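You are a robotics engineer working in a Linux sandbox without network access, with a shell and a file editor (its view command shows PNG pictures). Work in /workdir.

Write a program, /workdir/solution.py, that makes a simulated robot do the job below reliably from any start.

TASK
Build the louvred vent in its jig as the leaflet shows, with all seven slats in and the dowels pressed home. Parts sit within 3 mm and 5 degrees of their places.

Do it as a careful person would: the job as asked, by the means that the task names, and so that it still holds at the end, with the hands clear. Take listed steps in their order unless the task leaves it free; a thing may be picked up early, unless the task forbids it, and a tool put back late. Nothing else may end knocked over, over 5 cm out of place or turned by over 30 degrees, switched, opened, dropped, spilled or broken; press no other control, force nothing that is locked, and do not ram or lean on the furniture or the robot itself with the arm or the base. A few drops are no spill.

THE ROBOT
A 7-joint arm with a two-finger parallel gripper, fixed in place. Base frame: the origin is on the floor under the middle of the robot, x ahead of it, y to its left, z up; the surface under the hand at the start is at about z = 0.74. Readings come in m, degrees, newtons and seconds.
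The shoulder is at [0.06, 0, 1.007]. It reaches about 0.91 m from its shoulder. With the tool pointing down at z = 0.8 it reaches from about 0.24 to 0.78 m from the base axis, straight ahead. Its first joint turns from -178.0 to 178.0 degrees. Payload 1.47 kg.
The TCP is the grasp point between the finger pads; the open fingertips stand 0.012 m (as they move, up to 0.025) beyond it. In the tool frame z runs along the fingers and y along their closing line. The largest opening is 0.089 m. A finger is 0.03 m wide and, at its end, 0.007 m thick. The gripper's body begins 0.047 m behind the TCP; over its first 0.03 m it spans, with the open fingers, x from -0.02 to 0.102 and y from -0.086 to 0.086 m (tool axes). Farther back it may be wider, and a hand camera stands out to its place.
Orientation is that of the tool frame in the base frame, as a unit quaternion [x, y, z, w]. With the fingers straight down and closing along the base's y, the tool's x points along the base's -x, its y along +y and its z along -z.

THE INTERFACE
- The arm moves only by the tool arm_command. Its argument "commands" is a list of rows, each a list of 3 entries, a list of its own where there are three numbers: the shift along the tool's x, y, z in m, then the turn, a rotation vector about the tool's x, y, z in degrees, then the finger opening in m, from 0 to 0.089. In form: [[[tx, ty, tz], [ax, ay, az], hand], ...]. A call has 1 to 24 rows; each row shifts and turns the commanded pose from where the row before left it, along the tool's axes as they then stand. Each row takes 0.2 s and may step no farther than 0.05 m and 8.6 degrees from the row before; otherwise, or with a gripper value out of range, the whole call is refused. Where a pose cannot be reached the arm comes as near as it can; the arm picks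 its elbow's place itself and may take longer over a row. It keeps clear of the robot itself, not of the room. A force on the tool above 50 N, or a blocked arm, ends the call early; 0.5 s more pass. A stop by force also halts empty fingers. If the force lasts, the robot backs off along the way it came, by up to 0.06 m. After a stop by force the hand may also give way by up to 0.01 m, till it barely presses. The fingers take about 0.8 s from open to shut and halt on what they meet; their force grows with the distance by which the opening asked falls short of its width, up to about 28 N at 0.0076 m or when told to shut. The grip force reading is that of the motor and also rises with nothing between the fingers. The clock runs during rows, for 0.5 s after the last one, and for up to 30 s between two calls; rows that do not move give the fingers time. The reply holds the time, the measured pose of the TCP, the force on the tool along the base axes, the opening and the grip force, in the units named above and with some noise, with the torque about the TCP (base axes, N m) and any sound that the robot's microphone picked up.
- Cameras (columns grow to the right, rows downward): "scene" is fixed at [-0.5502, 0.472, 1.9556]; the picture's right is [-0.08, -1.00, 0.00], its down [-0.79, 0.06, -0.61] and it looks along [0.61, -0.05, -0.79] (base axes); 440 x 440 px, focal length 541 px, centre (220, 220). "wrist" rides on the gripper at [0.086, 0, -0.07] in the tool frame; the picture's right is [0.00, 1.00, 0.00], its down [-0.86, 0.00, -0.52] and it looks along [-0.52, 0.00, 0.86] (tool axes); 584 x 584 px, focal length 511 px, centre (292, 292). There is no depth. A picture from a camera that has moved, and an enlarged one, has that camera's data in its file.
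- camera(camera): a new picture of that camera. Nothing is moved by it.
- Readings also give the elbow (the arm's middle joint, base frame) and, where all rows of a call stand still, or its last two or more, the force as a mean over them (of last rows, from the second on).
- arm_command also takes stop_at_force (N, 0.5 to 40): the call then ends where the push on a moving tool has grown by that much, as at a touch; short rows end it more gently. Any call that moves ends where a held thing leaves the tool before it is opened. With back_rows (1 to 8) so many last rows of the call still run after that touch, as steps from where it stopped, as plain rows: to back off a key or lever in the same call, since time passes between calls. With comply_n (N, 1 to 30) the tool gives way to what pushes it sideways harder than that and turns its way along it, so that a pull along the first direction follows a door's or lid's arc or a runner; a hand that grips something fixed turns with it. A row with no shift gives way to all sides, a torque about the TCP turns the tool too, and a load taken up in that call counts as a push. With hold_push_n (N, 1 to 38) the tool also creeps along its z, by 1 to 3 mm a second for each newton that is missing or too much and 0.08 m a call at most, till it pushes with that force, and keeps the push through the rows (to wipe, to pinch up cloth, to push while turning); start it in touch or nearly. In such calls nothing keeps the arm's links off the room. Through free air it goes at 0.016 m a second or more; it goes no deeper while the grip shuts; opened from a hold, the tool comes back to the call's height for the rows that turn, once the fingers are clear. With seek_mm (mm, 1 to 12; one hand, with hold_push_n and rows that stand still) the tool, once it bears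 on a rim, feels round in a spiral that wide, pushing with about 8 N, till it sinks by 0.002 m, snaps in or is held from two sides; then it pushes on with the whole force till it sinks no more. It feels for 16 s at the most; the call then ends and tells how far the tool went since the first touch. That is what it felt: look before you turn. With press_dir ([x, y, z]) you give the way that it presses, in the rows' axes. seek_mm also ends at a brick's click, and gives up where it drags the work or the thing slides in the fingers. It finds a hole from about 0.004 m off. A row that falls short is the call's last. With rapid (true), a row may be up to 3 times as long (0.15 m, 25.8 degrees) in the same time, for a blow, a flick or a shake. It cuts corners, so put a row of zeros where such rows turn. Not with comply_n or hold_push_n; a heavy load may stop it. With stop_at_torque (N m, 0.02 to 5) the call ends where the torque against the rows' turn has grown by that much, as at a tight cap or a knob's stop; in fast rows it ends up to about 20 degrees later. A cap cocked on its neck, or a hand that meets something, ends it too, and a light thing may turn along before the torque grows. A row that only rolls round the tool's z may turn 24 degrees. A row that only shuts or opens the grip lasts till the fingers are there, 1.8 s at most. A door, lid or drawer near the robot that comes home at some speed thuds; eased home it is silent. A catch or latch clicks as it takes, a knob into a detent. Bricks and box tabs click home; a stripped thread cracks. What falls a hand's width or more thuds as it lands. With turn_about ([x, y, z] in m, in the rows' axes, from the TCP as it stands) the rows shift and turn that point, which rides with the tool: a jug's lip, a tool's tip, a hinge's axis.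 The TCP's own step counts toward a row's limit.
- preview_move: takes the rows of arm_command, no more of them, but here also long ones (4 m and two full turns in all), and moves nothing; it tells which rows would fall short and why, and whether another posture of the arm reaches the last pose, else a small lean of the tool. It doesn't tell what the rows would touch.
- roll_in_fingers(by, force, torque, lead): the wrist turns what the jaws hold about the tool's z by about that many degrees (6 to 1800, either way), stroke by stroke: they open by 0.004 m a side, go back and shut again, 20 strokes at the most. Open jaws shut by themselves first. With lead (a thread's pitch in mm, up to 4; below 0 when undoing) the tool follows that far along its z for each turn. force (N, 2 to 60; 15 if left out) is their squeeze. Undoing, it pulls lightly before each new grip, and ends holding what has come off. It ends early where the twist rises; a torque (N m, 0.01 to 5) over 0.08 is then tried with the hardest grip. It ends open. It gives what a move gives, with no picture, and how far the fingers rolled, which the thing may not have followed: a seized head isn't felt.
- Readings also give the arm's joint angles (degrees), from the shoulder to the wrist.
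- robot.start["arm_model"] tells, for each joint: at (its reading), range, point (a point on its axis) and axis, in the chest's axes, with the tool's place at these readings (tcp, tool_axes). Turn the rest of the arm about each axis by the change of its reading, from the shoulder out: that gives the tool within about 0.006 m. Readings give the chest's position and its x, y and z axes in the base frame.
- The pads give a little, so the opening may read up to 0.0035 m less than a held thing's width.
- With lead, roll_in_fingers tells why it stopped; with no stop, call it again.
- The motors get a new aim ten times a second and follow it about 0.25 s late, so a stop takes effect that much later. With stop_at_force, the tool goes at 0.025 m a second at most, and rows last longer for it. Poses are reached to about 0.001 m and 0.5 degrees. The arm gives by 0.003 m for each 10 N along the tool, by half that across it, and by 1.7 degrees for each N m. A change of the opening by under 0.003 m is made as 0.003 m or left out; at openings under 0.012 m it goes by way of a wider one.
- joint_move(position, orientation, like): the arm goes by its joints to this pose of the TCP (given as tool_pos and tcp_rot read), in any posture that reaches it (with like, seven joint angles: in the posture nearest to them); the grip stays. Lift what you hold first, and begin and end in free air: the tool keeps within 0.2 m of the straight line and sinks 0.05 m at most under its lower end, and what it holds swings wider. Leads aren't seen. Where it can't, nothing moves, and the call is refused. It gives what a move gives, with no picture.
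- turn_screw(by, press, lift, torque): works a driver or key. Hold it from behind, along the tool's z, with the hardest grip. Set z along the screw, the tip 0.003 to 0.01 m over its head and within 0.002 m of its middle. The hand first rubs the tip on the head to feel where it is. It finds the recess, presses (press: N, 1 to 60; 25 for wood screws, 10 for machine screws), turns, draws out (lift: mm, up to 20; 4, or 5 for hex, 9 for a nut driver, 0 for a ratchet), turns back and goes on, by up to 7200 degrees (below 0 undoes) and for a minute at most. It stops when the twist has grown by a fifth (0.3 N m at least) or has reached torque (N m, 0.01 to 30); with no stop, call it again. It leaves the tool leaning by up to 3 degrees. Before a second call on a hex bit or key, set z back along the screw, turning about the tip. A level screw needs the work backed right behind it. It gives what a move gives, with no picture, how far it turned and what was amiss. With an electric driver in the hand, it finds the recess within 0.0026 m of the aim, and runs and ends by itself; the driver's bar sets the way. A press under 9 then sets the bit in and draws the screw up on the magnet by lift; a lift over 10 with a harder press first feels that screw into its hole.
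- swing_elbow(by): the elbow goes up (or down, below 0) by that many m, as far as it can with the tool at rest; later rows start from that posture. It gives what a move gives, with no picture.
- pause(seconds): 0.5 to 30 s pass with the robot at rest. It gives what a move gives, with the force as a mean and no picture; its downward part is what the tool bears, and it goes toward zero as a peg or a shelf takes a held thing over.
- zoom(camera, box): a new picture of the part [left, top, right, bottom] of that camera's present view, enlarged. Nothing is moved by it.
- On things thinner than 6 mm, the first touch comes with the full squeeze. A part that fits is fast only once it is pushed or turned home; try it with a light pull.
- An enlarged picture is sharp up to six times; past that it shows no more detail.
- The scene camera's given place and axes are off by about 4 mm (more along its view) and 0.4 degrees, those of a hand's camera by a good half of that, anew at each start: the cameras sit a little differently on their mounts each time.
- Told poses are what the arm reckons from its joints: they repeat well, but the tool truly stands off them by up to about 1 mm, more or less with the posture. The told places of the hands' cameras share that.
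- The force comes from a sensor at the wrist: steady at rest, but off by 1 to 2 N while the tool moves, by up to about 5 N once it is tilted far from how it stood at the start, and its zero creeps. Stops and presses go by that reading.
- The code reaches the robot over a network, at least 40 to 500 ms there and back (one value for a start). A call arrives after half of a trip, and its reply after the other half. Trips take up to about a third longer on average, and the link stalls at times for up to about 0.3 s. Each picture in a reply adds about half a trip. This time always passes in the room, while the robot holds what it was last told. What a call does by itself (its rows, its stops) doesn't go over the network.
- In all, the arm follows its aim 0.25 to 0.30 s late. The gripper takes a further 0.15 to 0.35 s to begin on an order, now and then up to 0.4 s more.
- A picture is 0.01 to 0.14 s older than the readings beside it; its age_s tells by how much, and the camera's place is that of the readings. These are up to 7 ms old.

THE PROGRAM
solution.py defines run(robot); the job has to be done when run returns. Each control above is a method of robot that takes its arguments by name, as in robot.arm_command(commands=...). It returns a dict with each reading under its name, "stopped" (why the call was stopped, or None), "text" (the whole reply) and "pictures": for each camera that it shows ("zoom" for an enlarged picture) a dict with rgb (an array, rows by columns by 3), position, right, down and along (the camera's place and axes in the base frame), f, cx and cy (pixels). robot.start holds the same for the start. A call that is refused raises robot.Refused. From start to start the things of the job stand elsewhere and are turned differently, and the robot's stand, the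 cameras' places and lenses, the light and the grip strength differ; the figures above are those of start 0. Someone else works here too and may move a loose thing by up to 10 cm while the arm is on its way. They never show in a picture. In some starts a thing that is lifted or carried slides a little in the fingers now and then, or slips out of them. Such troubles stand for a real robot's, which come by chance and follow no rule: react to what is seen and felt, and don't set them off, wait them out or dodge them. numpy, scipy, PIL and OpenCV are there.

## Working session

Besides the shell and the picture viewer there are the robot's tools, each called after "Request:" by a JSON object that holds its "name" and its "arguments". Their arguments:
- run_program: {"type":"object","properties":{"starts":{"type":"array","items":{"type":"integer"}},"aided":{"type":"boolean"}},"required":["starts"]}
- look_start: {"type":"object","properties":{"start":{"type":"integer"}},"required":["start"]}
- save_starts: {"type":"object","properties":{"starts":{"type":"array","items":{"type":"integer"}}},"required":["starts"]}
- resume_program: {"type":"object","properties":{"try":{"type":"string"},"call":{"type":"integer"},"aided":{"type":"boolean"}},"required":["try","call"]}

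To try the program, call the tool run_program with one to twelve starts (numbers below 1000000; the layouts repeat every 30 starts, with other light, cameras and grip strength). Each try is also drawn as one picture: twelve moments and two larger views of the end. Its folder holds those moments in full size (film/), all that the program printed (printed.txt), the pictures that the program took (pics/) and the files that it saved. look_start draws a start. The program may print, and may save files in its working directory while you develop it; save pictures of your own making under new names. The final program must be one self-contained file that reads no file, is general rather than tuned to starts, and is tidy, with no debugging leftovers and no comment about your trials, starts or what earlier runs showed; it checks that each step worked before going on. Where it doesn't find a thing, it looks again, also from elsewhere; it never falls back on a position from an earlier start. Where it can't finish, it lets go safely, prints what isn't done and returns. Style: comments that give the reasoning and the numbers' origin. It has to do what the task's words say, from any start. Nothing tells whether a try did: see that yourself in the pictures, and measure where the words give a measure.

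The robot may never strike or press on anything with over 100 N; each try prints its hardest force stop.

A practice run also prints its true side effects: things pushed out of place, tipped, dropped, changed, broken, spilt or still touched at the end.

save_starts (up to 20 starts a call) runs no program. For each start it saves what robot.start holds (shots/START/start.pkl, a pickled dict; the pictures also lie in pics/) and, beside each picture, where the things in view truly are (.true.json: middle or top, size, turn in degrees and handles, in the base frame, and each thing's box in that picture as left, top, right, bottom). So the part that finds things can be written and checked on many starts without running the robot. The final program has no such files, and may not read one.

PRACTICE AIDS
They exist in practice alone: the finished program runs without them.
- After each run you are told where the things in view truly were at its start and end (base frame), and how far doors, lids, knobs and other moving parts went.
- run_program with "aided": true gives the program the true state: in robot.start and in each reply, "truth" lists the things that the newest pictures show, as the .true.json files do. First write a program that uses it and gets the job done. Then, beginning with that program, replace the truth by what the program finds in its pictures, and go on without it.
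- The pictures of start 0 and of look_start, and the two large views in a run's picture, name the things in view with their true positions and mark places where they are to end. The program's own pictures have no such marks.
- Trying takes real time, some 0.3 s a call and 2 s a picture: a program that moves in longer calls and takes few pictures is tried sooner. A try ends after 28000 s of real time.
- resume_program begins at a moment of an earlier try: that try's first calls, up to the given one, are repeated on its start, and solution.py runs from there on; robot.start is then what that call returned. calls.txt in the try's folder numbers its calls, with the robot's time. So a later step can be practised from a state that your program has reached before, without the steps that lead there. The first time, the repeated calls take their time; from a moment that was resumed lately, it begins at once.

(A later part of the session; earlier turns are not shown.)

```bash
cd /workdir && cat src/e_find.py src/f_plan.py
```

```text
# ---------------------------------------------------------------------------- finding things

class Thing:
    def __init__(self, kind, T):
        self.kind, self.pose = kind, T

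    @property
    def boxes(self):
        return [(self.pose, self.kind.half)]

    def overlaps(self, boxes):
        core = self.kind.points * (1 - 2 * MM / self.kind.half)
        axis = np.outer(np.linspace(-0.9, 0.9, 40), self.kind.half * [1, 0, 0])
        return gap(apply(self.pose, np.vstack([core, axis])), boxes) < -0.5 * MM


def boxes_of(things):
    return [B for thing in things for B in thing.boxes]


def wood_share(kind, T, pictures):
    """How much of the top has this kind's colour: (R - G) / (R + G) is 0.21 to 0.24 in red wood, 0.06 to 0.16 in pale."""
    u, v = np.meshgrid(np.linspace(-0.9, 0.9, 30), [-0.4, 0.14, 0.4])
    points = apply(T, np.dstack([u, v, np.ones_like(u)]) * kind.half)
    red, green, blue = np.vstack([picture.sample(points, np.eye(3)).reshape(-1, 3) for picture in pictures]).T + 1
    redness = (red - green) / (red + green)
    right = ((red - blue) / (red + blue) > 0.15) & ((redness > 0.185) == kind.red)
    right |= red > 250 * pictures[0].camera.gain[0]   # overexposed, so the colour does not tell
    return right[np.isfinite(red)].mean() if np.isfinite(red).any() else 0.0


def find_jig(pictures, level, shoulder):
    """The jig anywhere in reach, to a centimetre or so, or None."""
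    plan = Plan(pictures, shift(z=level + PLATE + JIG_RIM_Z), (-0.3, 0.9), (-0.85, 0.85), 0.004, YELLOW)
    (score, T), = plan.search(JIG_RIMS, range(0, 180, 2), 1)
    if score < 0.42:   # other things reach about 0.35, the jig 0.55 and more
        return None
    away = T[:3, 0] @ (T[:3, 3] - shoulder) > 0
    return T @ turn('z', 0 if away else 180) @ shift(z=-JIG_RIM_Z)


def find_leaflet(pictures, bench, area):
    """Its foot shows as a long bright edge just above the bench; so does the bench's front, which is left out."""
    foot = face_edges(rectangle((0, 0.1), (-0.21, 0.21)), 0)
    plan = Plan(pictures, bench @ shift(z=0.004), (0, area[0][1]), area[1], 0.003, BRIGHT)
    fits = [fit(LEAFLET_EDGES, T, pictures, [0.004, 0.012, 0.001, 0, 0.5, 1], BRIGHT)
            for _, T in plan.search(foot[foot[:, 0, 0] < 0.01], np.arange(-60, 61, 1.0), 8)]
    T, share, _ = max(fits, key=lambda result: result[1])
    return T if share > 0.55 else None


def jamb_like(T, pictures, spread):
    """Which jamb this is and which way round: only the right guess has its groove mouths on edges."""
    guesses = []
    for (side, kind), flip in itertools.product(JAMBS.items(), (0, 180)):
        placing, share, _ = fit(kind.edges, T @ turn('z', flip), pictures, spread, kind.tint)
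        x, y, z = kind.edges[:, 0].T
        mouths = kind.edges[(np.abs(x) < 0.121) & (np.abs(y * side + 0.008) < 0.0035) & (z > 0.022)]
        guesses.append((share + fit(mouths, placing, pictures, np.zeros(6), kind.tint)[1], kind, placing, share))
    return max(guesses, key=lambda guess: guess[0])[1:]


def candidates(kind, pictures, bench, area, height):
    """(score, thing) for what looks like this kind, standing with its middle at this height."""
    half = kind.half
    rim_z = 0 if kind is DOWEL else half[2] - (0.7 * MM if kind is SLAT else 0)
    rim = face_edges(rectangle((-half[0], half[0]), (-half[1], half[1])), 0, 0.002)
    step = min(10, np.degrees(0.0035 / half[:2].max()))
    plan = Plan(pictures, bench @ shift(z=height + rim_z), *area, 0.002, kind.tint)
    for score, T in plan.search(rim, np.arange(0, 180, step), 40):
        T = T @ shift(z=-rim_z)
        if score > 0.42 and wood_share(kind, T, pictures) > 0.8:
            yield score, Thing(kind, T)


def find_slat_block(slats, pictures, bench):
    """While it holds slats they hide much of it, so try it under them, slot by slot."""
    fits = []
    for slot in SLOTS:
        T = slats[0].pose @ shift(y=-slot)
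        T[2, 3] = bench[2, 3] + SLAT_BLOCK.half[2]
        inside = sum(abs(apply(inv(T), slat.pose[:3, 3])[1]) < SLAT_BLOCK.half[1] for slat in slats)
        T, share, _ = fit(SLAT_BLOCK.edges, T, pictures, [0.002, 0.001, 0, 0, 0, 0.5], WOOD, boxes_of(slats))
        fits.append((inside + share, T))
    return Thing(SLAT_BLOCK, max(fits, key=lambda result: result[0])[1])


def find_things(pictures, bench, area, wanted, taken):
    """The loose things on the bench. wanted tells how many of each kind; taken are boxes where none can be."""
    found, wanted = [], dict(wanted)
    for kinds in ((JAMBS[1], STRIP, RAIL), (SLAT, DOWEL_BLOCK, SLAT_BLOCK), (DOWEL,)):
        options = [option for kind in kinds for option in
                   candidates(kind, pictures, bench, area, kind.half[2] + (SLOT_FLOOR if kind is SLAT else 0))]
        for score, thing in sorted(options, key=lambda option: -option[0]):
            kind = thing.kind
            others = [other for other in found if {kind, other.kind} != {SLAT, SLAT_BLOCK}]
            if thing.overlaps(taken + boxes_of(others)):
                continue
            spread = [2 * MM, 2 * MM, 0, 0, 0, np.degrees(1.5 * MM / kind.half[:2].max())]
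            if kind in JAMBS.values():
                thing.kind, thing.pose, share = jamb_like(thing.pose, pictures, spread)
            else:
                edges = SLAT_TOP if kind is SLAT else kind.edges
                thing.pose, share, _ = fit(edges, thing.pose, pictures, spread, kind.tint, taken + boxes_of(found))
            # Look-alikes reach 0.8 among the red things and 1.2 among the pale; the real ones 1.2 and 1.35 or more.
            if wanted[thing.kind] and score + share > (1.0 if kind.red else 1.28):
                wanted[thing.kind] -= 1
                found.append(thing)
        slats = [thing for thing in found if thing.kind is SLAT]
        if slats and wanted[SLAT_BLOCK]:
            found.append(find_slat_block(slats, pictures, bench))
            wanted[SLAT_BLOCK] = 0
    return found


# ---------------------------------------------------------------------------- planning

PAD = 0.016          # half the width of a pad
SPARE = 0.010        # the fingers come in this much wider than a part
LET_GO = 0.006       # and open by this much to let go of it
ROOM = 0.0015        # the least gap between the hand and anything else


class Room:
    """What the hand has to keep clear of: things and walls as boxes, and the bench under them."""

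    def __init__(self, things, walls, level):
        self.boxes, self.walls, self.level = things + walls, walls, level
        self.points = box_outline(things, 0.006)

    def gap(self, T, hand):
        corners = apply(inv(T), self.points)
        corners = corners[((corners > hand.points.min(0) - 0.02) & (corners < hand.points.max(0) + 0.02)).all(1)]
        return min(gap(apply(T, hand.points), self.boxes), gap(corners, hand.boxes) if len(corners) else 1)

    def clear(self, T, hand):
        """The gap for work at T. The bench's height is known best, and a wall has to leave room to open and turn."""
        if hand.lowest(T) < self.level or gap(apply(T, BODY_POINTS), self.walls) < 0.04:
            return -1
        return self.gap(T, hand)


class Grip:
    """A way to hold a thing, with the pads' lowest corner `depth` under its top.

    The hand is turned by `yaw` against the thing; at 0 the fingers close along its y and the camera is
    on its +x side. The pads lie `offset` from its middle toward the camera's side. `lean` tips the fingers
    that way, which lifts the camera. `cost` ranks the grips of one kind.
    """

    def __init__(self, half, cost, offset, lean, depth, yaw):
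        self.cost, self.width = cost, 2 * half[0 if yaw % 180 else 1]
        self.loose = max(self.width + LET_GO, 0.0125)   # narrower openings go by way of a wider one
        a = np.radians(lean)
        tips = shift(offset + PAD * np.cos(a) * np.clip(lean / 45, -1, 1), 0, half[2] - depth + PAD * abs(np.sin(a)))
        self.tool = turn('z', yaw) @ tips @ DOWN @ turn('y', lean) @ shift(z=-tip(self.width))
        self.way = np.array([0, 0, 1.0])
        self.pivot = apply(turn('z', yaw), (offset, 0, half[2] - depth / 2))


def grips(half, choices, yaws=(0, 180)):
    """choices are (cost, offset, lean, depth) in mm and degrees."""
    return [Grip(half, cost, offset * MM, lean, depth * MM, yaw) for cost, offset, lean, depth in choices for yaw in yaws]


def carrying(half, offsets, depths):
    """Grips that only have to carry a thing; the best is upright, deep and over the middle."""
    return grips(half, [(abs(offset) / max(offsets) + abs(lean) / 30 + i / 2, offset, lean, depth)
                        for offset in sorted({*offsets, *(-offset for offset in offsets)})
                        for i, depth in enumerate(depths) for lean in (0, 15, -15, 30, -30, 45, 60)])


# A dowel close by the jig, or far off and lying crosswise, can only be taken by its ends.
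CARRYING_GRIPS = {
    **{kind: carrying(kind.half, (0, 30, 60, 90), (28, 18)) for kind in JAMBS.values()},
    RAIL: carrying(RAIL.half, (0, 20, 40, 58), (28, 14)),
    SLAT: carrying(SLAT.half, (0, 25, 50), (18,)),
    DOWEL: carrying(DOWEL.half, (0, 9), (9.2,)) + grips(DOWEL.half, [(1.2, offset, 0, 9.2) for offset in (21, -21)]) + grips(
        DOWEL.half, [(0.8, 0, 0, 9.2), (1.1, 11, 0, 9.2), (1.1, -11, 0, 9.2), (1.4, 2, 20, 9.2), (1.4, -2, -20, 9.2),
                     (1.8, 0, 33, 9.2), (2.3, 0, 45, 9.2), (2.8, 2, 60, 9.2)], yaws=(90, 270)),
    STRIP: carrying(STRIP.half, (0, 40, 80), (11.5,)),
}

# A strip too far off for any grip is raked in: the open fingers lean over it and come down behind it.
RAKES = grips(STRIP.half, [(lean / 30, 41, lean, 10.5) for lean in (25, 35, 45, 55)], yaws=(90, 270))

# Grips for building in. The camera sees about 80 mm ahead of the pads, so rails, slats and strips
# are held such that an end or a hole is in view. A lying dowel is taken by one end with the hand
# leaning 60 degrees, which leaves it leaning 30 degrees the other way once the dowel stands up.
FITTING_GRIPS = {
    **{kind: CARRYING_GRIPS[kind] for kind in JAMBS.values()},
    RAIL: grips(RAIL.half, [(cost + i / 2, offset, lean, depth) for i, depth in enumerate((28, 20)) for cost, offset, lean
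                            in ((0, 0, 15), (0.4, 15, 0), (0.6, 0, 30), (1.2, 35, -12), (1.5, -10, 45))]),
    SLAT: grips(SLAT.half, [(lean / 50 + abs(aside) / 20, max(0, 12 - lean) + aside, lean, 13 + lean / 10)
                            for lean in (0, 15, 23, 30, 35, 40, 50, 60) for aside in (0, 15, -15)[:2 + (lean > 20)]]),
    DOWEL: grips(DOWEL.half, [(abs(lean - 60) / 10, -7, lean, 9.2) for lean in (60, 55, 63)]),
    STRIP: grips(STRIP.half, [(abs(offset) / 50 + lean / 50, offset, lean, 11.5) for offset, lean in
                              ((40, 0), (65, 0), (90, 0), (22, 15), (45, 15), (8, 30), (35, 30))]),
}


# Ways into the guides, in mm: a shift toward the end on the camera's side, a shift across, and how far that end and
# the other are past the guides' rim. A jamb or a slat has 1 mm of play or less, so one end goes in first with room
# to spare and then guides the other. A slat meets its groove's lower wall 7.7 mm before the sharp lip of the upper
# one, so it passes the first on the far side and then leans on it to pass the lip.
JAMB_ENTRY = [(-3, 0, -4, -12), (-3, 0, 5, -3), (1, 0, 5, -3), (1, 0, 5, 5), (0, 0, 7, 7)]
SLAT_ENTRY = [(-2, -1, -4, -10), (-2, -1, 5, -1), (0.8, -1, 5, -1), (0.8, -1, 5, 5), (0, 1, 5, 5), (0, 1, 11.5, 11.5)]
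PLAIN_ENTRY = [(0, 0, -4, -4), (0, 0, 7, 7)]
# After a miss the part is aimed anew, and then off to each side by a little more than its play (mm along, across).
AIMS = [(0, 0), (0, 0), (1.5, 0), (-1.5, 0), (0, 1.4), (0, -1.4), (3, 0), (-3, 0)]


class Seat:
    """Where a part belongs. It goes in along the frame's -z and first meets its guides `travel` before home.

    `lies` are its possible poses in that frame. The hand takes it in at least to `least` before
    home, and at most to `most`, with a push of no more than `push`.
    """

    def __init__(self, name, kind, frame, lies, travel, entry=PLAIN_ENTRY, least=0.0, most=0.0, push=14):
        self.name, self.kind, self.frame, self.lies = name, kind, frame, lies
        self.travel, self.entry, self.least, self.most, self.push = travel, entry, least, most, push

    def stations(self, ahead):
        """The entry as moves in the seat's frame; ahead is 1 if the camera is on the frame's +x side, else -1."""
        half = self.kind.half
        return [shift(ahead * along, across, self.travel - (lead + trail) / 2 - half[2])
                @ turn('y', np.degrees(ahead * (lead - trail) / (2 * half[0]))) @ shift(z=half[2])
                for along, across, lead, trail in np.array(self.entry) * MM]

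    def foot(self, T):
        """The level, along the way in, of the foremost corner of a part at T."""
        return apply(inv(self.frame) @ T, CORNERS * self.kind.half)[:, 2].min()

    def backed(self, T, by):
        return shift(*self.frame[:3, 2] * by) @ T

    def error(self, T):
        """How far a part at T is from home: along the way in, across it, and in degrees."""
        offset = apply(inv(self.frame), T[:3, 3])
        if self.kind is DOWEL:
            angle = np.degrees(np.arccos(min(1, abs(T[:3, 0] @ self.frame[:3, 2]))))
        else:
            angle = min(apart(self.frame @ self.lies[0] @ twin, T)[1] for twin in self.kind.twins)
        return offset[2], np.linalg.norm(offset[:2]), angle


class Planner:
    def __init__(self, kinematics):
        self.kinematics = kinematics

    def posture(self, T, room):
        """Joint angles for T with the forearm clear of the room, or None."""
        q = self.kinematics.solve(T)
        if q is None or gap(self.kinematics.link_points(q), room.boxes) < 0.05:
            return None
        return q

    def stand(self, T, room, hand):
        """The cost of having the hand at T, coming from above, and the posture there."""
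        q = self.posture(T, room)
        if q is None or self.kinematics.solve_from(raised(T, 0.03), q) is None:
            return np.inf, None
        least = min(room.clear(raised(T, by), hand) for by in (0, 0.01, 0.025))
        if least < ROOM:
            return np.inf, None
        return self.kinematics.strain(q) + max(0, 0.006 - least) / 0.004, q

    def lookout(self, T, room):
        """A pose 65 mm over T for the open hand, a little aside where reach or room ask for it; or None."""
        inward = self.kinematics.bearing(T[:3, 3]) + 180
        for by, way in [(0, 0), *itertools.product((0.02, 0.04), (0, 45, -45, 90, -90, 180))]:
            over = shift(*by * turn('z', inward + way)[:3, 0]) @ raised(T, 0.065)
            if self.posture(over, room) is not None and room.gap(over, bare_hand(OPEN)) > 0.012:
                return over
        return None

    def release(self, seat, T, room, grip, least=ROOM):
        """How far before home the hand has to let go, T being its pose with the part at home."""
        for short in np.arange(seat.most, seat.least + 1e-6, 1.5 * MM):
            if room.clear(seat.backed(T, short), bare_hand(grip.loose)) >= least:
                return short
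        return None

    def takes(self, thing, choices, room):
        """(cost, grip, posture) for each grip that the hand can take on the thing, by the grips' rank."""
        for grip in sorted(choices, key=lambda grip: grip.cost):
            T = thing.pose @ grip.tool
            cost, q = self.stand(T, room, bare_hand(grip.width + SPARE))
            if q is not None and self.lookout(T, room) is not None:
                yield grip.cost + cost, grip, q

    def transfer(self, takes, seat, room):
        """The best (cost, grip, lie) to bring a thing to the seat, or None."""
        best, best_cost = None, np.inf
        for take_cost, grip, start in takes:
            if grip.cost >= best_cost:
                break
            for lie in seat.lies:
                T = seat.frame @ lie @ grip.tool
                q = self.posture(seat.backed(T, seat.least), room) if take_cost < best_cost else None
                if q is None:
                    continue
                cost = take_cost + self.kinematics.strain(q) + abs(q[6] - start[6]) / 400
                if cost >= best_cost or self.kinematics.solve_from(raised(seat.backed(T, seat.travel), 0.04), q) is None:
                    continue
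                short = self.release(seat, T, room, grip)
                if short is not None and cost + (short - seat.most) / 0.006 < best_cost:
                    best_cost = cost + (short - seat.most) / 0.006
                    best = best_cost, grip, lie
        return best

    def lifted(self, T, q, by):
        """T raised by that much, or by as much of it as the joints allow, and the posture there."""
        for lift in np.linspace(by, 0, 5)[:4 * (by > 0)]:
            solved = self.kinematics.solve_from(raised(T, lift), q)
            if solved is not None:
                return raised(T, lift), solved
        return T, q

    def leg(self, start, goal, room, hand, height):
        """Up, across in an even sweep of the joints, and down, at the lowest clear level `height` or more above the bench.

        start and goal are (pose, posture). Returns the poses on the way, or None.
        """
        kinematics = self.kinematics
        for level in room.level + height + np.array([0, 0.015, 0.03, 0.05, 0.08, 0.12, 0.17, 0.22]):
            (A, qa), (B, qb) = (self.lifted(T, q, level - hand.lowest(T)) for T, q in (start, goal))
            count = int(max(np.abs(qb - qa).max() / 6.5, apart(A, B)[0] / 0.035, apart(A, B)[1] / 7.5)) + 1
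            sweep = []
            for q in np.linspace(qa, qb, count + 1)[1:-1]:
                T = kinematics.forward(q)[0]
                T, q = self.lifted(T, q, level - hand.lowest(T))
                if (room.gap(T, hand) < 0.012 or hand.lowest(T) < room.level + 0.03
                        or gap(kinematics.link_points(q), room.boxes) < 0.045):
                    break
                sweep.append(T)
            else:
                if count == 1 or min(room.gap(T, hand) for T in (A, B)) > 0.008:
                    # The arm lags its aim and would cut the corners without a still row at each.
                    return [A, A] * int(A is not start[0]) + sweep + [B, B] * int(B is not goal[0]) + [goal[0]]
        return None

    def drawn_in(self, T):
        """The hand at T's bearing and at an easy reach, fingers down, as (pose, posture)."""
        shoulder = self.kinematics.shoulder
        T = flat(*shoulder[:2], max(T[2, 3], shoulder[2] - 0.1), self.kinematics.bearing(T[:3, 3])) @ shift(0.4) @ DOWN
        return T, self.kinematics.solve(T)

    def route(self, start, goal, room, hand, height):
        """Poses from start to goal, both (pose, posture), or None. The hand may have to be drawn in to pass the leaflet."""
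        for vias in ([], [start], [goal], [start, goal]):
            stops = [start] + [self.drawn_in(T) for T, _ in vias] + [goal]
            if all(q is not None for _, q in stops):
                legs = [self.leg(a, b, room, hand, height) for a, b in zip(stops, stops[1:])]
                if all(legs):
                    return sum(legs, [])
        return None
```

```bash
cd /workdir && sed -n 1,300p src/g_build.py
```

```text
# ---------------------------------------------------------------------------- the job

TOLD_LEVEL = 0.74


def view(target, bearing, tilt, distance):
    """The tool's pose for a picture of the target; the camera looks `tilt` from straight down toward `bearing`."""
    return (shift(*target) @ turn('z', bearing) @ DOWN @ turn('y', tilt) @ turn('z', 90) @ shift(z=-distance)
            @ inv(WRIST_CAMERA))


class Builder:
    def __init__(self, robot):
        self.robot, self.arm, self.camera = robot, Arm(robot), Camera()
        self.kinematics = self.arm.kinematics
        self.planner = Planner(self.kinematics)
        self.level = TOLD_LEVEL
        self.jig = self.leaflet = None
        self.loose, self.built = [], {}
        self.held = self.hold = self.grip = None   # the thing in the hand, its pose in the tool frame, its grip
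        self.grain = None                          # the marks on it
        self.engaged = None                        # the seat whose guides it may be in

    # ------------------------------------------------------------------ what is where

    @property
    def bench(self):
        return self.jig @ shift(z=-PLATE)

    def fixtures(self):
        boxes = boxes_of(self.built.values())
        if self.jig is not None:
            boxes += placed(self.jig, JIG_BOXES)
        if self.leaflet is not None:
            boxes += placed(self.leaflet, LEAFLET_BOXES)
        return boxes

    def room(self, but=None):
        """All that is known to stand about, with the robot's own foot."""
        foot = placed(pose(pos=self.kinematics.shoulder), [box((-0.06, 0.06), (-0.06, 0.06), (-0.27, -0.1))])
        return Room(foot + self.fixtures() + boxes_of(thing for thing in self.loose if thing is not but),
                    [] if self.jig is None else placed(self.bench, WALLS), self.level)

    def hand(self):
        """What it holds may have slid down by some millimetres."""
        if not self.held:
            return Hand(self.arm.opening)
        return Hand(self.grip.width, [(self.hold @ shift(*-by * self.grip.way), self.held.kind.half) for by in (0, 0.012)])

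    def station(self, x):
        """The frame midway between the jambs, x along them."""
        left, right = (apply(self.built[JAMBS[side].name].pose, (x, 0, 0)) for side in (1, -1))
        return flat(*(left + right) / 2, heading(left - right) - 90)

    def seat(self, kind, place):
        both_ways = [np.eye(4), turn('z', 180)]
        if kind in JAMBS.values():
            return Seat(kind.name, kind, self.jig @ shift(0, place * JAMB_Y, kind.half[2]), [np.eye(4)], 0.0135,
                        JAMB_ENTRY)
        if kind is RAIL:
            return Seat('near rail' if place < 0 else 'far rail', kind, self.station(place * SOCKET_X) @ turn('z', 90),
                        both_ways, 0.046)
        if kind is SLAT:
            # The grooves fall away from the robot at 45 degrees and hold a slat's middle 21 mm under their mouths.
            frame = self.station(MOUTHS[place] + 0.021) @ shift(z=0.002) @ turn('y', -45) @ turn('z', 90)
            return Seat(f'slat {place + 1}', kind, frame, both_ways, 0.0585, SLAT_ENTRY, least=0.041, most=0.029)
        side, end = place
        name = 'left' if side > 0 else 'right'
        top = self.built[JAMBS[side].name].pose @ shift(0, side * HOLE_Y, JAMB_HALF[2])
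        if kind is STRIP:
            return Seat(name + ' strip', kind, top @ shift(z=kind.half[2]), both_ways, 0.014)
        frame = top @ shift(end * HOLE_X, 0, kind.half[0] - HOLE_DEPTH)
        lies = [turn('z', a) @ turn('y', b) for a in range(0, 360, 30) for b in (90, -90)]
        return Seat(f"{'near' if end < 0 else 'far'} {name} dowel", kind, frame, lies, HOLE_DEPTH,
                    least=0.012, most=0.006, push=6)

    # ------------------------------------------------------------------ moving and looking

    def travel(self, goal, height=0.06):
        """The tallest loose things, the slats in their block, stand 0.058 m high; go over them wherever they may be."""
        arm, q = self.arm, self.kinematics.solve(goal, strict=False)
        if q is None:
            raise NoWay('a pose is out of reach')
        room, hand = self.room(self.held), self.hand()
        poses = self.planner.route((arm.aim, arm.joints), (goal, q), room, hand, height)
        if poses is None and hand.lowest(arm.aim) < self.level + 0.1:
            self.rise(0.06)   # the arm may be too folded or stretched to lift the hand straight up
            poses = self.planner.route((arm.aim, arm.joints), (goal, q), room, hand, height)
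        if poses is None:
            raise NoWay('no clear way was found')
        arm.move(*poses, step=0.03 if self.held else 0.045, degrees=8.4, rest=1)
        arm.take_posture(arm.joints if self.held else q)

    def rise(self, by):
        """Feel the way up, and a little toward an easy reach."""
        arm = self.arm
        inward = turn('z', self.kinematics.bearing(arm.aim[:3, 3]))[:3, 0] * np.sign(0.45 - self.kinematics.radius(arm.aim[:3, 3]))
        arm.follow([raised(arm.aim, by / 2), shift(*inward * by / 4) @ raised(arm.aim, by)], step=0.005, stop_at_force=6)

    def snap(self):
        picture = Picture(self.robot.camera(camera='wrist')['pictures']['wrist'], self.camera)
        picture.cover(placed(picture.tool, finger_boxes(self.arm.reply['width'])), 1.5 * MM)
        return picture

    def look_from(self, views, height):
        """A picture from the first of these poses that the arm reaches with ease, or None."""
        room, hand = self.room(), Hand(OPEN)
        self.arm.opening = OPEN
        for T in views:
            q = self.planner.posture(T, room)
            if q is not None and self.kinematics.strain(q) < 0.5 and room.gap(T, hand) > 0.03:
                with contextlib.suppress(NoWay):
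                    self.travel(T, height)
                    return self.snap()
        return None

    def look_down_on(self, targets):
        """Pictures from 0.45 m up, which keeps the hand above the leaflet."""
        if abs(wrap(self.kinematics.bearing(targets[-1]) - self.arm.joints[0])) < abs(
                wrap(self.kinematics.bearing(targets[0]) - self.arm.joints[0])):
            targets = targets[::-1]
        pictures = [self.look_from((view(target, self.kinematics.bearing(target), tilt, 0.45 / np.cos(np.radians(tilt)))
                                    for tilt in (0, 10, -10, 20, -20, 30, -31, 40)), 0.28) for target in targets]
        return [picture for picture in pictures if picture]

    def look_round_jig(self, sides):
        """Pictures that each hold the whole jig, from these bearings in its frame."""
        ahead = heading(self.jig[:3, 0])
        pictures = [self.look_from((view(self.jig[:3, 3], ahead + side + off, tilt, 0.33) for off in (0, 20, -20)
                                    for tilt in ((-25, -15) if side else (5, -5, -15))), 0.14) for side in sides]
        return [picture for picture in pictures if picture]

    def survey(self, attempt=0):
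        """Pictures of all the bench in reach; each further attempt looks from other places."""
        x, y = 0.04 * np.array([(0, 0), (1, 1), (-1, -1), (1, -1)][attempt % 4])
        return self.look_down_on([apply(self.bench, (x + across, y + along, 0)) for along, order in
                                  ((-0.42, 1), (-0.14, -1), (0.14, 1), (0.42, -1)) for across in (-0.05, 0.2)[::order]])

    def find_jig(self):
        """First in the fixed camera's picture, else in a sweep of the wrist camera."""
        shoulder = self.kinematics.shoulder
        self.jig = find_jig([Picture(self.robot.start['pictures']['scene'], Camera())], self.level, shoulder)
        for radius in (0.45, 0.55):
            if self.jig is None:
                arc = [apply(flat(*shoulder[:2], self.level, a), (radius, 0, 0)) for a in range(-75, 76, 25)]
                self.jig = find_jig(self.look_down_on(arc), self.level, shoulder)
        if self.jig is None:
            raise Trouble('the jig was not found')

    def feel_plate(self):
        """Pictures can't well tell the plate's height from the camera's own, so touch the plate."""
        arm = self.arm
        arm.opening = 0
        home = flat(*self.jig[:3, 3], self.kinematics.bearing(self.jig[:3, 3])) @ DOWN @ shift(z=-tip(0))
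        self.travel(raised(home, 0.03))
        if not arm.follow([raised(home, -0.02)], step=0.004, stop_at_force=3):
            raise Trouble('the jig\'s plate was not felt')
        self.jig = raised(self.jig, arm.measured[2, 3] - home[2, 3])
        self.level = self.jig[2, 3] - PLATE
        arm.move(raised(home, 0.04))

    def calibrate(self):
        """The jig's place and the wrist camera's mounting, from the screws seen from three sides."""
        pictures = []
        for sides in ((90, 0, -90), (-60, 30, 120)):
            pictures += self.look_round_jig(sides)
            self.camera.error = np.eye(4)
            (_, T), = Plan(pictures, self.jig @ shift(z=JIG_RIM_Z), (-0.25, 0.25), (-0.2, 0.2), 0.003).search(
                JIG_RIMS, np.arange(-4, 5), 1)
            T, _, _ = fit(JIG_RIMS, T, pictures, [0.004, 0.004, 0, 0, 0, 1],
                          camera_spread=[0.004, 0.004, 0.004, 0.3, 0.3, 0.3])
            T = T @ shift(z=-JIG_RIM_Z)
            stops = apply(T, [[(x, y, 0.0135) for y in np.linspace(-0.06, 0.06, 25)] for x in (-0.159, 0.159)])
            colours = np.vstack([picture.sample(stops, np.eye(3)).reshape(-1, 3) for picture in pictures])
            self.camera.gain *= JIG_WOOD / np.nanmedian(colours, 0)
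            for _ in range(3):
                T, share, count = fit(JIG_SCREWS, T, pictures, [0.002, 0.002, 0, 0, 0, 0.5],
                                      camera_spread=[0.002, 0.002, 0.002, 0.3, 0.3, 0.3])
            if share > 0.5 and count > 150:
                self.jig = T
                return
        raise Trouble('the jig could not be measured')

    def take_stock(self, pictures=None):
        """Find all that is not built in yet, looking again from elsewhere while something is missing."""
        wanted = {kind: kind.count - sum(thing.kind is kind for thing in self.built.values()) for kind in KINDS}
        pictures = pictures or self.survey()
        for attempt in range(1, 3):
            leaflet = find_leaflet(pictures, self.bench, AREA)
            self.leaflet = self.leaflet if leaflet is None else leaflet
            self.loose = find_things(pictures, self.bench, AREA, wanted, self.fixtures())
            if self.leaflet is not None and len(self.loose) == sum(wanted.values()):
                return
            if attempt < 2:
                pictures = pictures + self.survey(attempt)

    def look_into_jig(self, side):
        """A picture from the left (1) or the right; the jambs, which the jig leaves some play, are measured anew."""
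        pictures = self.look_round_jig([90 * side]) or self.look_round_jig([0])
        if not pictures:
            raise Trouble('the jig cannot be looked into')
        for side, kind in JAMBS.items():
            if kind.name in self.built:
                jamb = self.built[kind.name]
                T, share, count = fit(jamb_top(side), jamb.pose, pictures, [0.0012, 0.0012, 0, 0, 0, 0.3], RED,
                                      boxes_of(thing for thing in self.built.values() if thing.kind in (DOWEL, STRIP)))
                if share > 0.4 and count > 100:
                    jamb.pose = T
        return pictures

    def see_seated(self, seat, pictures):
        """How far the seat's part shows from home along its way in, or None where it does not show there."""
        kind, home = seat.kind, seat.frame @ seat.lies[0]
        screens = placed(self.jig, JIG_BOXES) + boxes_of(thing for name, thing in self.built.items() if name != seat.name)
        # Only a slat's way in runs across the view; the depth of the other parts is felt.
        edges, spread = ((SLAT_TOP, [0.0003, 0.0003, 0.008, 0, 0.5, 0.1]) if kind is SLAT else
                         (kind.edges, [0.001, 0.001, 0.001, 0, 0, 0.3]))
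        T, share, count = fit(edges, home, pictures, spread, kind.tint, screens)
        return seat.error(T)[0] if share > 0.4 and count > 8 else None

    # ------------------------------------------------------------------ picking up

    def hover(self, T):
        over = self.planner.lookout(T, self.room())
        if over is None:
            raise Trouble('there is no room for the hand')
        self.arm.opening = OPEN
        self.travel(over)

    def pick(self, thing, grip):
        """Look at the thing from just above, grip it and lift it."""
        arm, kind = self.arm, thing.kind
        self.hover(thing.pose @ grip.tool)
        picture = self.snap()
        spread = [0.0025, 0.002, 0, 0, 0, min(5, np.degrees(0.0015 / kind.half[0]))]
        T = fit_closely(kind.close, thing.pose, picture, spread, kind.tint, self.room(thing).boxes)
        if T is None or wood_share(kind, T, [picture]) < 0.8:
            raise Trouble(f'the {kind.name} is not where it was')
        thing.pose = T
        self.grain = Grain(picture, T, kind.half) if kind.red else None
        at = thing.pose @ grip.tool
        arm.set_fingers(grip.width + SPARE)
        sunk, over = 0.0, raised(at, 0.03)
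        if kind is DOWEL:
            # The pads have to reach nearly down to the bench, so they feel for it.
            touched = arm.follow([over, raised(at, 0.004)], step=0.005, stop_at_force=4) or arm.follow(
                [raised(at, -0.008)], step=0.001, stop_at_force=3)
            arm.follow([raised(arm.aim, -0.001)], rest=1)   # at a stop the hand may have backed off the bench
            sunk = self.level - Hand(arm.opening).lowest(arm.measured)
            blocked = not touched or abs(sunk) > 3.5 * MM
            if not blocked:
                at = raised(at, -sunk)
                arm.move(at)
        else:
            blocked = arm.follow([over, at], step=0.005, stop_at_force=5)
        if blocked:
            arm.follow([over])
            raise Trouble(f'the fingers met something beside the {kind.name}')
        tool = raised(arm.measured, sunk)
        width = arm.set_fingers(0)
        if not -4 * MM < width - grip.width < 1.5 * MM:
            arm.set_fingers(grip.width + SPARE)
            arm.follow([over])
            raise Trouble(f'the fingers did not close on the {kind.name}')
        # The pads centre the part and square it; its place along them stays as it was seen.
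        hold = inv(tool) @ thing.pose
        square = inv(grip.tool)[:3, :3]
        swivel = np.degrees(rotvec(pose(hold[:3, :3] @ square.T))[1])
        self.held, self.grip = thing, grip
        self.hold = pose(turn('y', swivel)[:3, :3] @ square, hold[:3, 3] * [1, 0, 1])
        self.loose.remove(thing)
        arm.move(raised(at, 0.022), step=0.008)

    def holds(self):
        return self.held is not None and self.arm.reply['width'] > self.grip.width - 4 * MM

    def see_hold(self, picture):
        """Measure how the part lies in the fingers, where it can slide and swivel; returns whether it was seen.

        The camera lies in the plane of these moves, so it tells them apart by how wide the part shows,
        and red wood also by its grain.
        """
        kind, pivot = self.held.kind, shift(*self.grip.pivot)
        if not self.holds():
            raise Trouble(f'the {kind.name} slipped out of the fingers')
        guess, found, spreads = picture.tool @ self.hold, None, [(3, 4, 2), (4, 6, 6)]
        if kind.red:
            T, match = self.grain.locate(picture, guess, self.grip.pivot)
            if match > 0.45:   # true matches reach 0.6 and more
                guess, found, spreads = T, T, [(1, 1, 1)]
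        for along, down, swivel in spreads:
            T = fit_closely(moved(inv(pivot), kind.close), guess @ pivot, picture,
                            [along * MM, 0.5 * MM, down * MM, 0.2, swivel, 0.2], kind.tint)
            if T is not None:
                found = T @ inv(pivot)
                break
        if found is not None:
            self.hold = inv(picture.tool) @ found
```

```bash
cd /workdir && sed -n 300,600p src/g_build.py
```

```text
            self.hold = inv(picture.tool) @ found
            self.grain = Grain(picture, found, kind.half) if kind.red else None
        return found is not None

    # ------------------------------------------------------------------ building in

    def see_frame(self, picture):
        """Where the jambs show from this very posture, as a small move of the whole frame."""
        if not all(kind.name in self.built for kind in JAMBS.values()):
            return np.eye(4)
        centre = picture.tool @ self.hold
        picture.cover([(centre, self.held.kind.half)], 1.5 * MM)
        centre = pose(pos=centre[:3, 3])
        edges = np.vstack([moved(inv(centre) @ self.built[kind.name].pose, jamb_top(side)) for side, kind in JAMBS.items()])
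        screens = boxes_of(thing for thing in self.built.values() if thing.kind in (DOWEL, STRIP))
        T, share, count = fit(edges, centre, [picture], [0.0022, 0.0022, 0.0015, 0, 0, 0.2], RED, screens)
        return T @ inv(centre) if share > 0.35 and count > 15 else np.eye(4)

    def before(self, seat, lie):
        """The hand's pose for a picture of the held part together with its guides."""
        T = seat.backed(seat.frame @ lie @ inv(self.hold), seat.travel + 0.015)
        if seat.kind is STRIP:   # it would hide its dowels, so look from beside them
            return shift(*0.035 * np.sign(apply(inv(self.jig), seat.frame[:3, 3])[1]) * self.jig[:3, 1]) @ T
        if seat.kind is RAIL:    # its tail shows best over the dark plate
            return shift(*-0.025 * np.sign(T[:3, 0] @ seat.frame[:3, 0]) * seat.frame[:3, 0]) @ T
        return T

    def push(self, seat, home, short):
        """Take the hand to `short` before home; after a touch push on while that gains way."""
        arm, left = self.arm, np.inf
        goal = seat.backed(home, short or -1.5 * MM)
        while True:
            stopped = arm.follow([goal], step=0.003, rest=2, stop_at_force=seat.push)
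            before, left = left, (arm.measured[:3, 3] - home[:3, 3]) @ seat.frame[:3, 2]
            if not stopped or before - left < MM or left < short + 1.5 * MM:
                return left

    def enter(self, seat, lie, drift, aim):
        """One try at the seat; returns whether the part is in."""
        arm = self.arm
        frame, tool = drift @ seat.frame @ shift(*np.array(aim) * MM), lie @ inv(self.hold)
        home = frame @ tool
        short = self.planner.release(seat, seat.frame @ tool, self.room(), self.grip, least=0)
        if short is None:
            raise Trouble(f'the {seat.name} has slid too far in the fingers')
        first, *others = (frame @ station @ tool for station in seat.stations(1 if tool[0, 0] > 0 else -1))
        arm.move(*[seat.backed(first, 0.008)] * 2, first, step=0.012, rest=2)
        idle = np.array(arm.reply['torque'])

        def caught():
            # A part that catches at one end swivels between the pads, which takes 0.3 N m but hardly any force.
            return abs((arm.reply['torque'] - idle) @ home[:3, 1]) > 0.25

        self.engaged = seat
        # The arm lags its aim, so it rests at each corner.
        arm.follow([T for T in others for _ in range(3)], step=0.002, stop_at_force=seat.push)
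        entered = (arm.measured[:3, 3] - home[:3, 3]) @ frame[:3, 2] < seat.travel - 2.5 * MM and not caught()
        if entered:
            self.push(seat, home, short)
            entered = not (short and caught())
        picture = self.snap()
        self.see_hold(picture)
        along, across, angle = seat.error(inv(drift) @ picture.tool @ self.hold)
        if seat.kind is RAIL and along < seat.travel - 0.015 and angle < 2.5:
            return True   # both tails are in; if it sticks it would lift the jambs, so it is pressed home instead
        return entered and along < seat.least + 0.003 and across < 0.004 and angle < 2.5

    def back_out(self):
        """Draw the held part out of its guides; returns False if it is stuck there."""
        arm, seat = self.arm, self.engaged
        by = seat.foot(seat.frame @ seat.lies[0]) + seat.travel + 0.012 - seat.foot(arm.aim @ self.hold)
        if arm.follow([seat.backed(arm.aim, by)], step=0.004, stop_at_force=20):
            return False
        self.engaged = None
        return True

    def insert(self, seat, lie):
        """Take the held part into its seat."""
        for aim in AIMS:
            picture = self.snap()
            if not self.see_hold(picture):
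                raise Trouble(f'the {seat.kind.name} is not seen in the fingers')
            if self.enter(seat, lie, self.see_frame(picture), aim) or not self.back_out():
                return
            self.arm.move(self.before(seat, lie), step=0.008, rest=1)
            self.arm.take_posture(self.arm.joints)
        raise Trouble(f'the {seat.name} does not go in')

    def insert_dowel(self, seat, lie):
        """The pads hide how a dowel lies in them, so it feels for its hole. Once in, it would lift the jamb if pulled."""
        arm, way = self.arm, seat.frame[:3, 2]
        home = self.see_frame(self.snap()) @ seat.frame @ lie @ inv(self.hold)
        arm.move(seat.backed(home, seat.travel + 0.009), step=0.006, rest=1)
        self.engaged = seat
        sank = arm.seek(-way, seat.push)
        if not self.holds() or not sank and (arm.measured[:3, 3] - home[:3, 3]) @ way > seat.least:
            raise Trouble(f'the {seat.name} does not go in')

    def let_go(self, way):
        """Open a little and draw the fingers back the way they came."""
        arm = self.arm
        self.held.pose = arm.measured @ self.hold
        arm.set_fingers(self.grip.loose)
        self.held = self.engaged = None
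        arm.follow([shift(*way * 0.035) @ arm.aim], step=0.009)

    def press(self, seat, spot, start, force):
        """Push a spot (in the seat's frame) home with the shut fingers; returns how far it stays short."""
        arm, hand = self.arm, Hand(0)
        room = self.room()
        point = apply(seat.frame, spot)
        options = []
        for a in range(0, 360, 90):
            T = flat(*point, heading(self.jig[:3, 0]) + a) @ DOWN @ shift(z=-tip(0))
            q = self.planner.posture(T, room)
            if q is not None and room.gap(raised(T, 0.002), hand) > 0:
                options.append((self.kinematics.strain(q) + abs(q[6] - arm.joints[6]) / 400, a, T))
        if not options:
            raise Trouble(f'the fingers cannot get at the {seat.name}')
        home = min(options, key=lambda option: option[:2])[2]
        arm.opening = 0
        self.travel(seat.backed(home, start + 0.008), 0.085)
        way, idle = seat.frame[:3, 2], np.array(arm.reply['ft_force'])
        arm.follow([seat.backed(home, -0.004)], step=0.002, stop_at_force=4)
        # The arm gives sideways under a push, by up to 0.4 of it, which would cock and wedge a dowel.
        # So push on in small steps and steer the side force out.
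        for _ in range(30):
            felt = np.array(arm.reply['ft_force']) - idle
            left = (arm.measured[:3, 3] - home[:3, 3]) @ way
            if felt @ way > force or left < -2.5 * MM or arm.follow(
                    [shift(*0.35 * MM * (felt - way * (felt @ way)) - 0.002 * way) @ arm.aim], rest=2):
                break
        arm.follow([seat.backed(home, max(left, 0) + by) for by in (0.003, 0.02)], step=0.008)
        return left

    def free_spots(self, thing):
        """Seats on the bare bench, the handiest first: at an easy reach, and near the jig."""
        kind, room = thing.kind, self.room(thing)
        spots = [flat(*apply(self.bench, (x, y, 0)) + [0, 0, kind.half[2]], heading(self.jig[:3, 0]) + a)
                 for x in np.arange(*BENCH[0], 0.04) for y in np.arange(*BENCH[1], 0.04) for a in range(0, 180, 30)]
        spots.sort(key=lambda T: 3 * abs(self.kinematics.radius(T[:3, 3]) - 0.42) + apart(T, self.jig)[0])
        for T in spots:
            points = apply(T, kind.points)
            on_bench = apply(inv(self.bench), points)[:, :2, None] - BENCH
            if (on_bench * [1, -1]).min() > 0.04 and gap(points, room.boxes) > 0.025:
                yield Seat('bench', kind, T, [np.eye(4), turn('z', 180)], 0.004)

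    def set_down(self, T):
        """Lower the held part to T, or till something bears it if it has slid in the fingers."""
        thing, home = self.held, T @ inv(self.hold)
        self.travel(raised(home, 0.035))
        if not self.arm.follow([raised(home, -0.012)], step=0.002, stop_at_force=3):
            raise Trouble(f'the bench was not felt under the {thing.kind.name}')
        self.let_go(T[:3, :3] @ self.grip.way)
        thing.pose = pose(T[:3, :3], [*thing.pose[:2, 3], T[2, 3]])
        self.loose.append(thing)

    def stage(self, things, seat):
        """Move one of these parts, none of which can be built in from where it lies, to a place from where it can."""
        planner, kind = self.planner, seat.kind
        for thing in things:
            room, options = self.room(thing), []
            takes = list(itertools.islice(planner.takes(thing, CARRYING_GRIPS[kind], room), 8))
            for spot in itertools.islice(self.free_spots(thing), 150 * bool(takes)):
                there = planner.transfer(takes, spot, room)
                onward = there and planner.transfer(planner.takes(Thing(kind, spot.frame), FITTING_GRIPS[kind], room), seat, room)
                if onward:
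                    options.append((there[0] + onward[0], spot, *there[1:]))
                if len(options) > 5:
                    break
            if options:
                _, spot, grip, lie = min(options, key=lambda option: option[0])
                self.pick(thing, grip)
                return self.set_down(spot.frame @ lie)
        if kind is not STRIP:
            raise Trouble(f'no grip takes a {kind.name} from where it lies')
        self.rake_in(things[0])

    def rake_in(self, strip):
        room, options = self.room(), []
        for rake, along in itertools.product(RAKES, np.arange(-0.16, 0.161, 0.04)):
            T = strip.pose @ shift(along) @ rake.tool
            inward = -T[:3, 0] * [1, 1, 0] / np.linalg.norm(T[:2, 0])
            if inward @ (T[:3, 3] - self.kinematics.shoulder) < 0:
                cost, _ = self.planner.stand(T, room, bare_hand(OPEN))
                options.append((rake.cost + cost + abs(along) / 0.04, T, inward))
        cost, T, inward = min(options, key=lambda option: option[0])
        if cost == np.inf:
            raise Trouble('a cover strip is out of reach')
        arm = self.arm
        self.hover(T)
        if not arm.follow([raised(T, 0.03), T], step=0.005, stop_at_force=4):
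            arm.follow([shift(*inward * 0.09) @ T], step=0.005, stop_at_force=6)
        arm.follow([shift(*-inward * 0.006) @ arm.aim, raised(arm.aim, 0.06)], step=0.01)
        self.take_stock()

    def plan(self, seat):
        """The handiest loose part for the seat, its grip and how it is to lie there."""
        for _ in range(3):
            things = sorted((thing for thing in self.loose if thing.kind is seat.kind),
                            key=lambda thing: self.kinematics.radius(thing.pose[:3, 3]))
            if not things:
                raise Trouble(f'no {seat.kind.name} is to be found')
            for thing in things:
                room = self.room(thing)
                plan = self.planner.transfer(self.planner.takes(thing, FITTING_GRIPS[seat.kind], room), seat, room)
                if plan:
                    return thing, *plan[1:]
            self.stage(things, seat)
        raise Trouble(f'no grip takes a {seat.kind.name} to its place')

    def build_in(self, kind, place):
        seat = self.seat(kind, place)
        if seat.name not in self.built:
            thing, grip, lie = self.plan(seat)
            self.pick(thing, grip)
            self.travel(self.before(seat, lie))
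            (self.insert_dowel if kind is DOWEL else self.insert)(seat, lie)
            self.let_go(seat.frame[:3, 2])
            left = seat.error(thing.pose)[0]
            thing.pose = seat.frame @ lie
            self.built[seat.name] = thing
            if kind.red and left > 2 * MM:
                self.press(seat, (0, 0, kind.half[2]), left, 25)
        if kind is DOWEL:
            # The press fit takes 10 to 14 N; it is felt to be home where a harder push gains no more way.
            left = seat.least
            for force in (28, 36):
                left = self.press(seat, (0, 0, kind.half[0]), left, force)
                if left < 1.5 * MM:
                    break
            if left > 2.8 * MM:
                raise Trouble(f'the {seat.name} stands {left / MM:.0f} mm proud')
        for _ in range(3):
            left = self.check(kind, place)
            if left < 2 * MM:
                return
            if kind is SLAT:   # its own weight has not taken it all the way
                self.press(seat, (0, -0.0028, SLAT_HALF[2] - 0.0006), left, 10)
        raise Trouble(f'the {seat.name} stays {left / MM:.0f} mm short of home')

    def check(self, kind, place):
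        """How far a part that was let go of shows from home; it is struck off the list if no picture shows it there."""
        across = apply(inv(self.jig), self.seat(kind, place).frame[:3, 3])[1]
        first = np.sign(across) if abs(across) > 0.03 else -np.sign(self.arm.joints[6])
        for side in (first, -first):
            pictures = self.look_into_jig(side)
            seat = self.seat(kind, place)
            left = self.see_seated(seat, pictures)
            if left is not None:
                return left
        del self.built[seat.name]
        raise Trouble(f'the {seat.name} is not seen in its place')

    def recover(self):
        """After a trouble: put back what is still in the hand, and look at everything afresh."""
        arm = self.arm
        with contextlib.suppress(Trouble):
            arm.follow([arm.aim])
            if self.holds() and (not self.engaged or self.back_out()):
                self.set_down(self.held.pose)
        if self.held:
            self.let_go(self.engaged.frame[:3, 2] if self.engaged else np.array([0, 0, 1]))
        self.rise(0.04)
        self.take_stock()

    def prepare(self):
        self.find_jig()
        pictures = self.survey()
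        self.leaflet = find_leaflet(pictures, self.bench, AREA)
        self.feel_plate()
        self.calibrate()
        self.take_stock(pictures)


STEPS = ([(JAMBS[side], side) for side in (1, -1)] + [(RAIL, end) for end in (-1, 1)] + [(SLAT, k) for k in range(7)]
         + [(DOWEL, (side, end)) for side in (1, -1) for end in (-1, 1)] + [(STRIP, (side, 0)) for side in (1, -1)])
```

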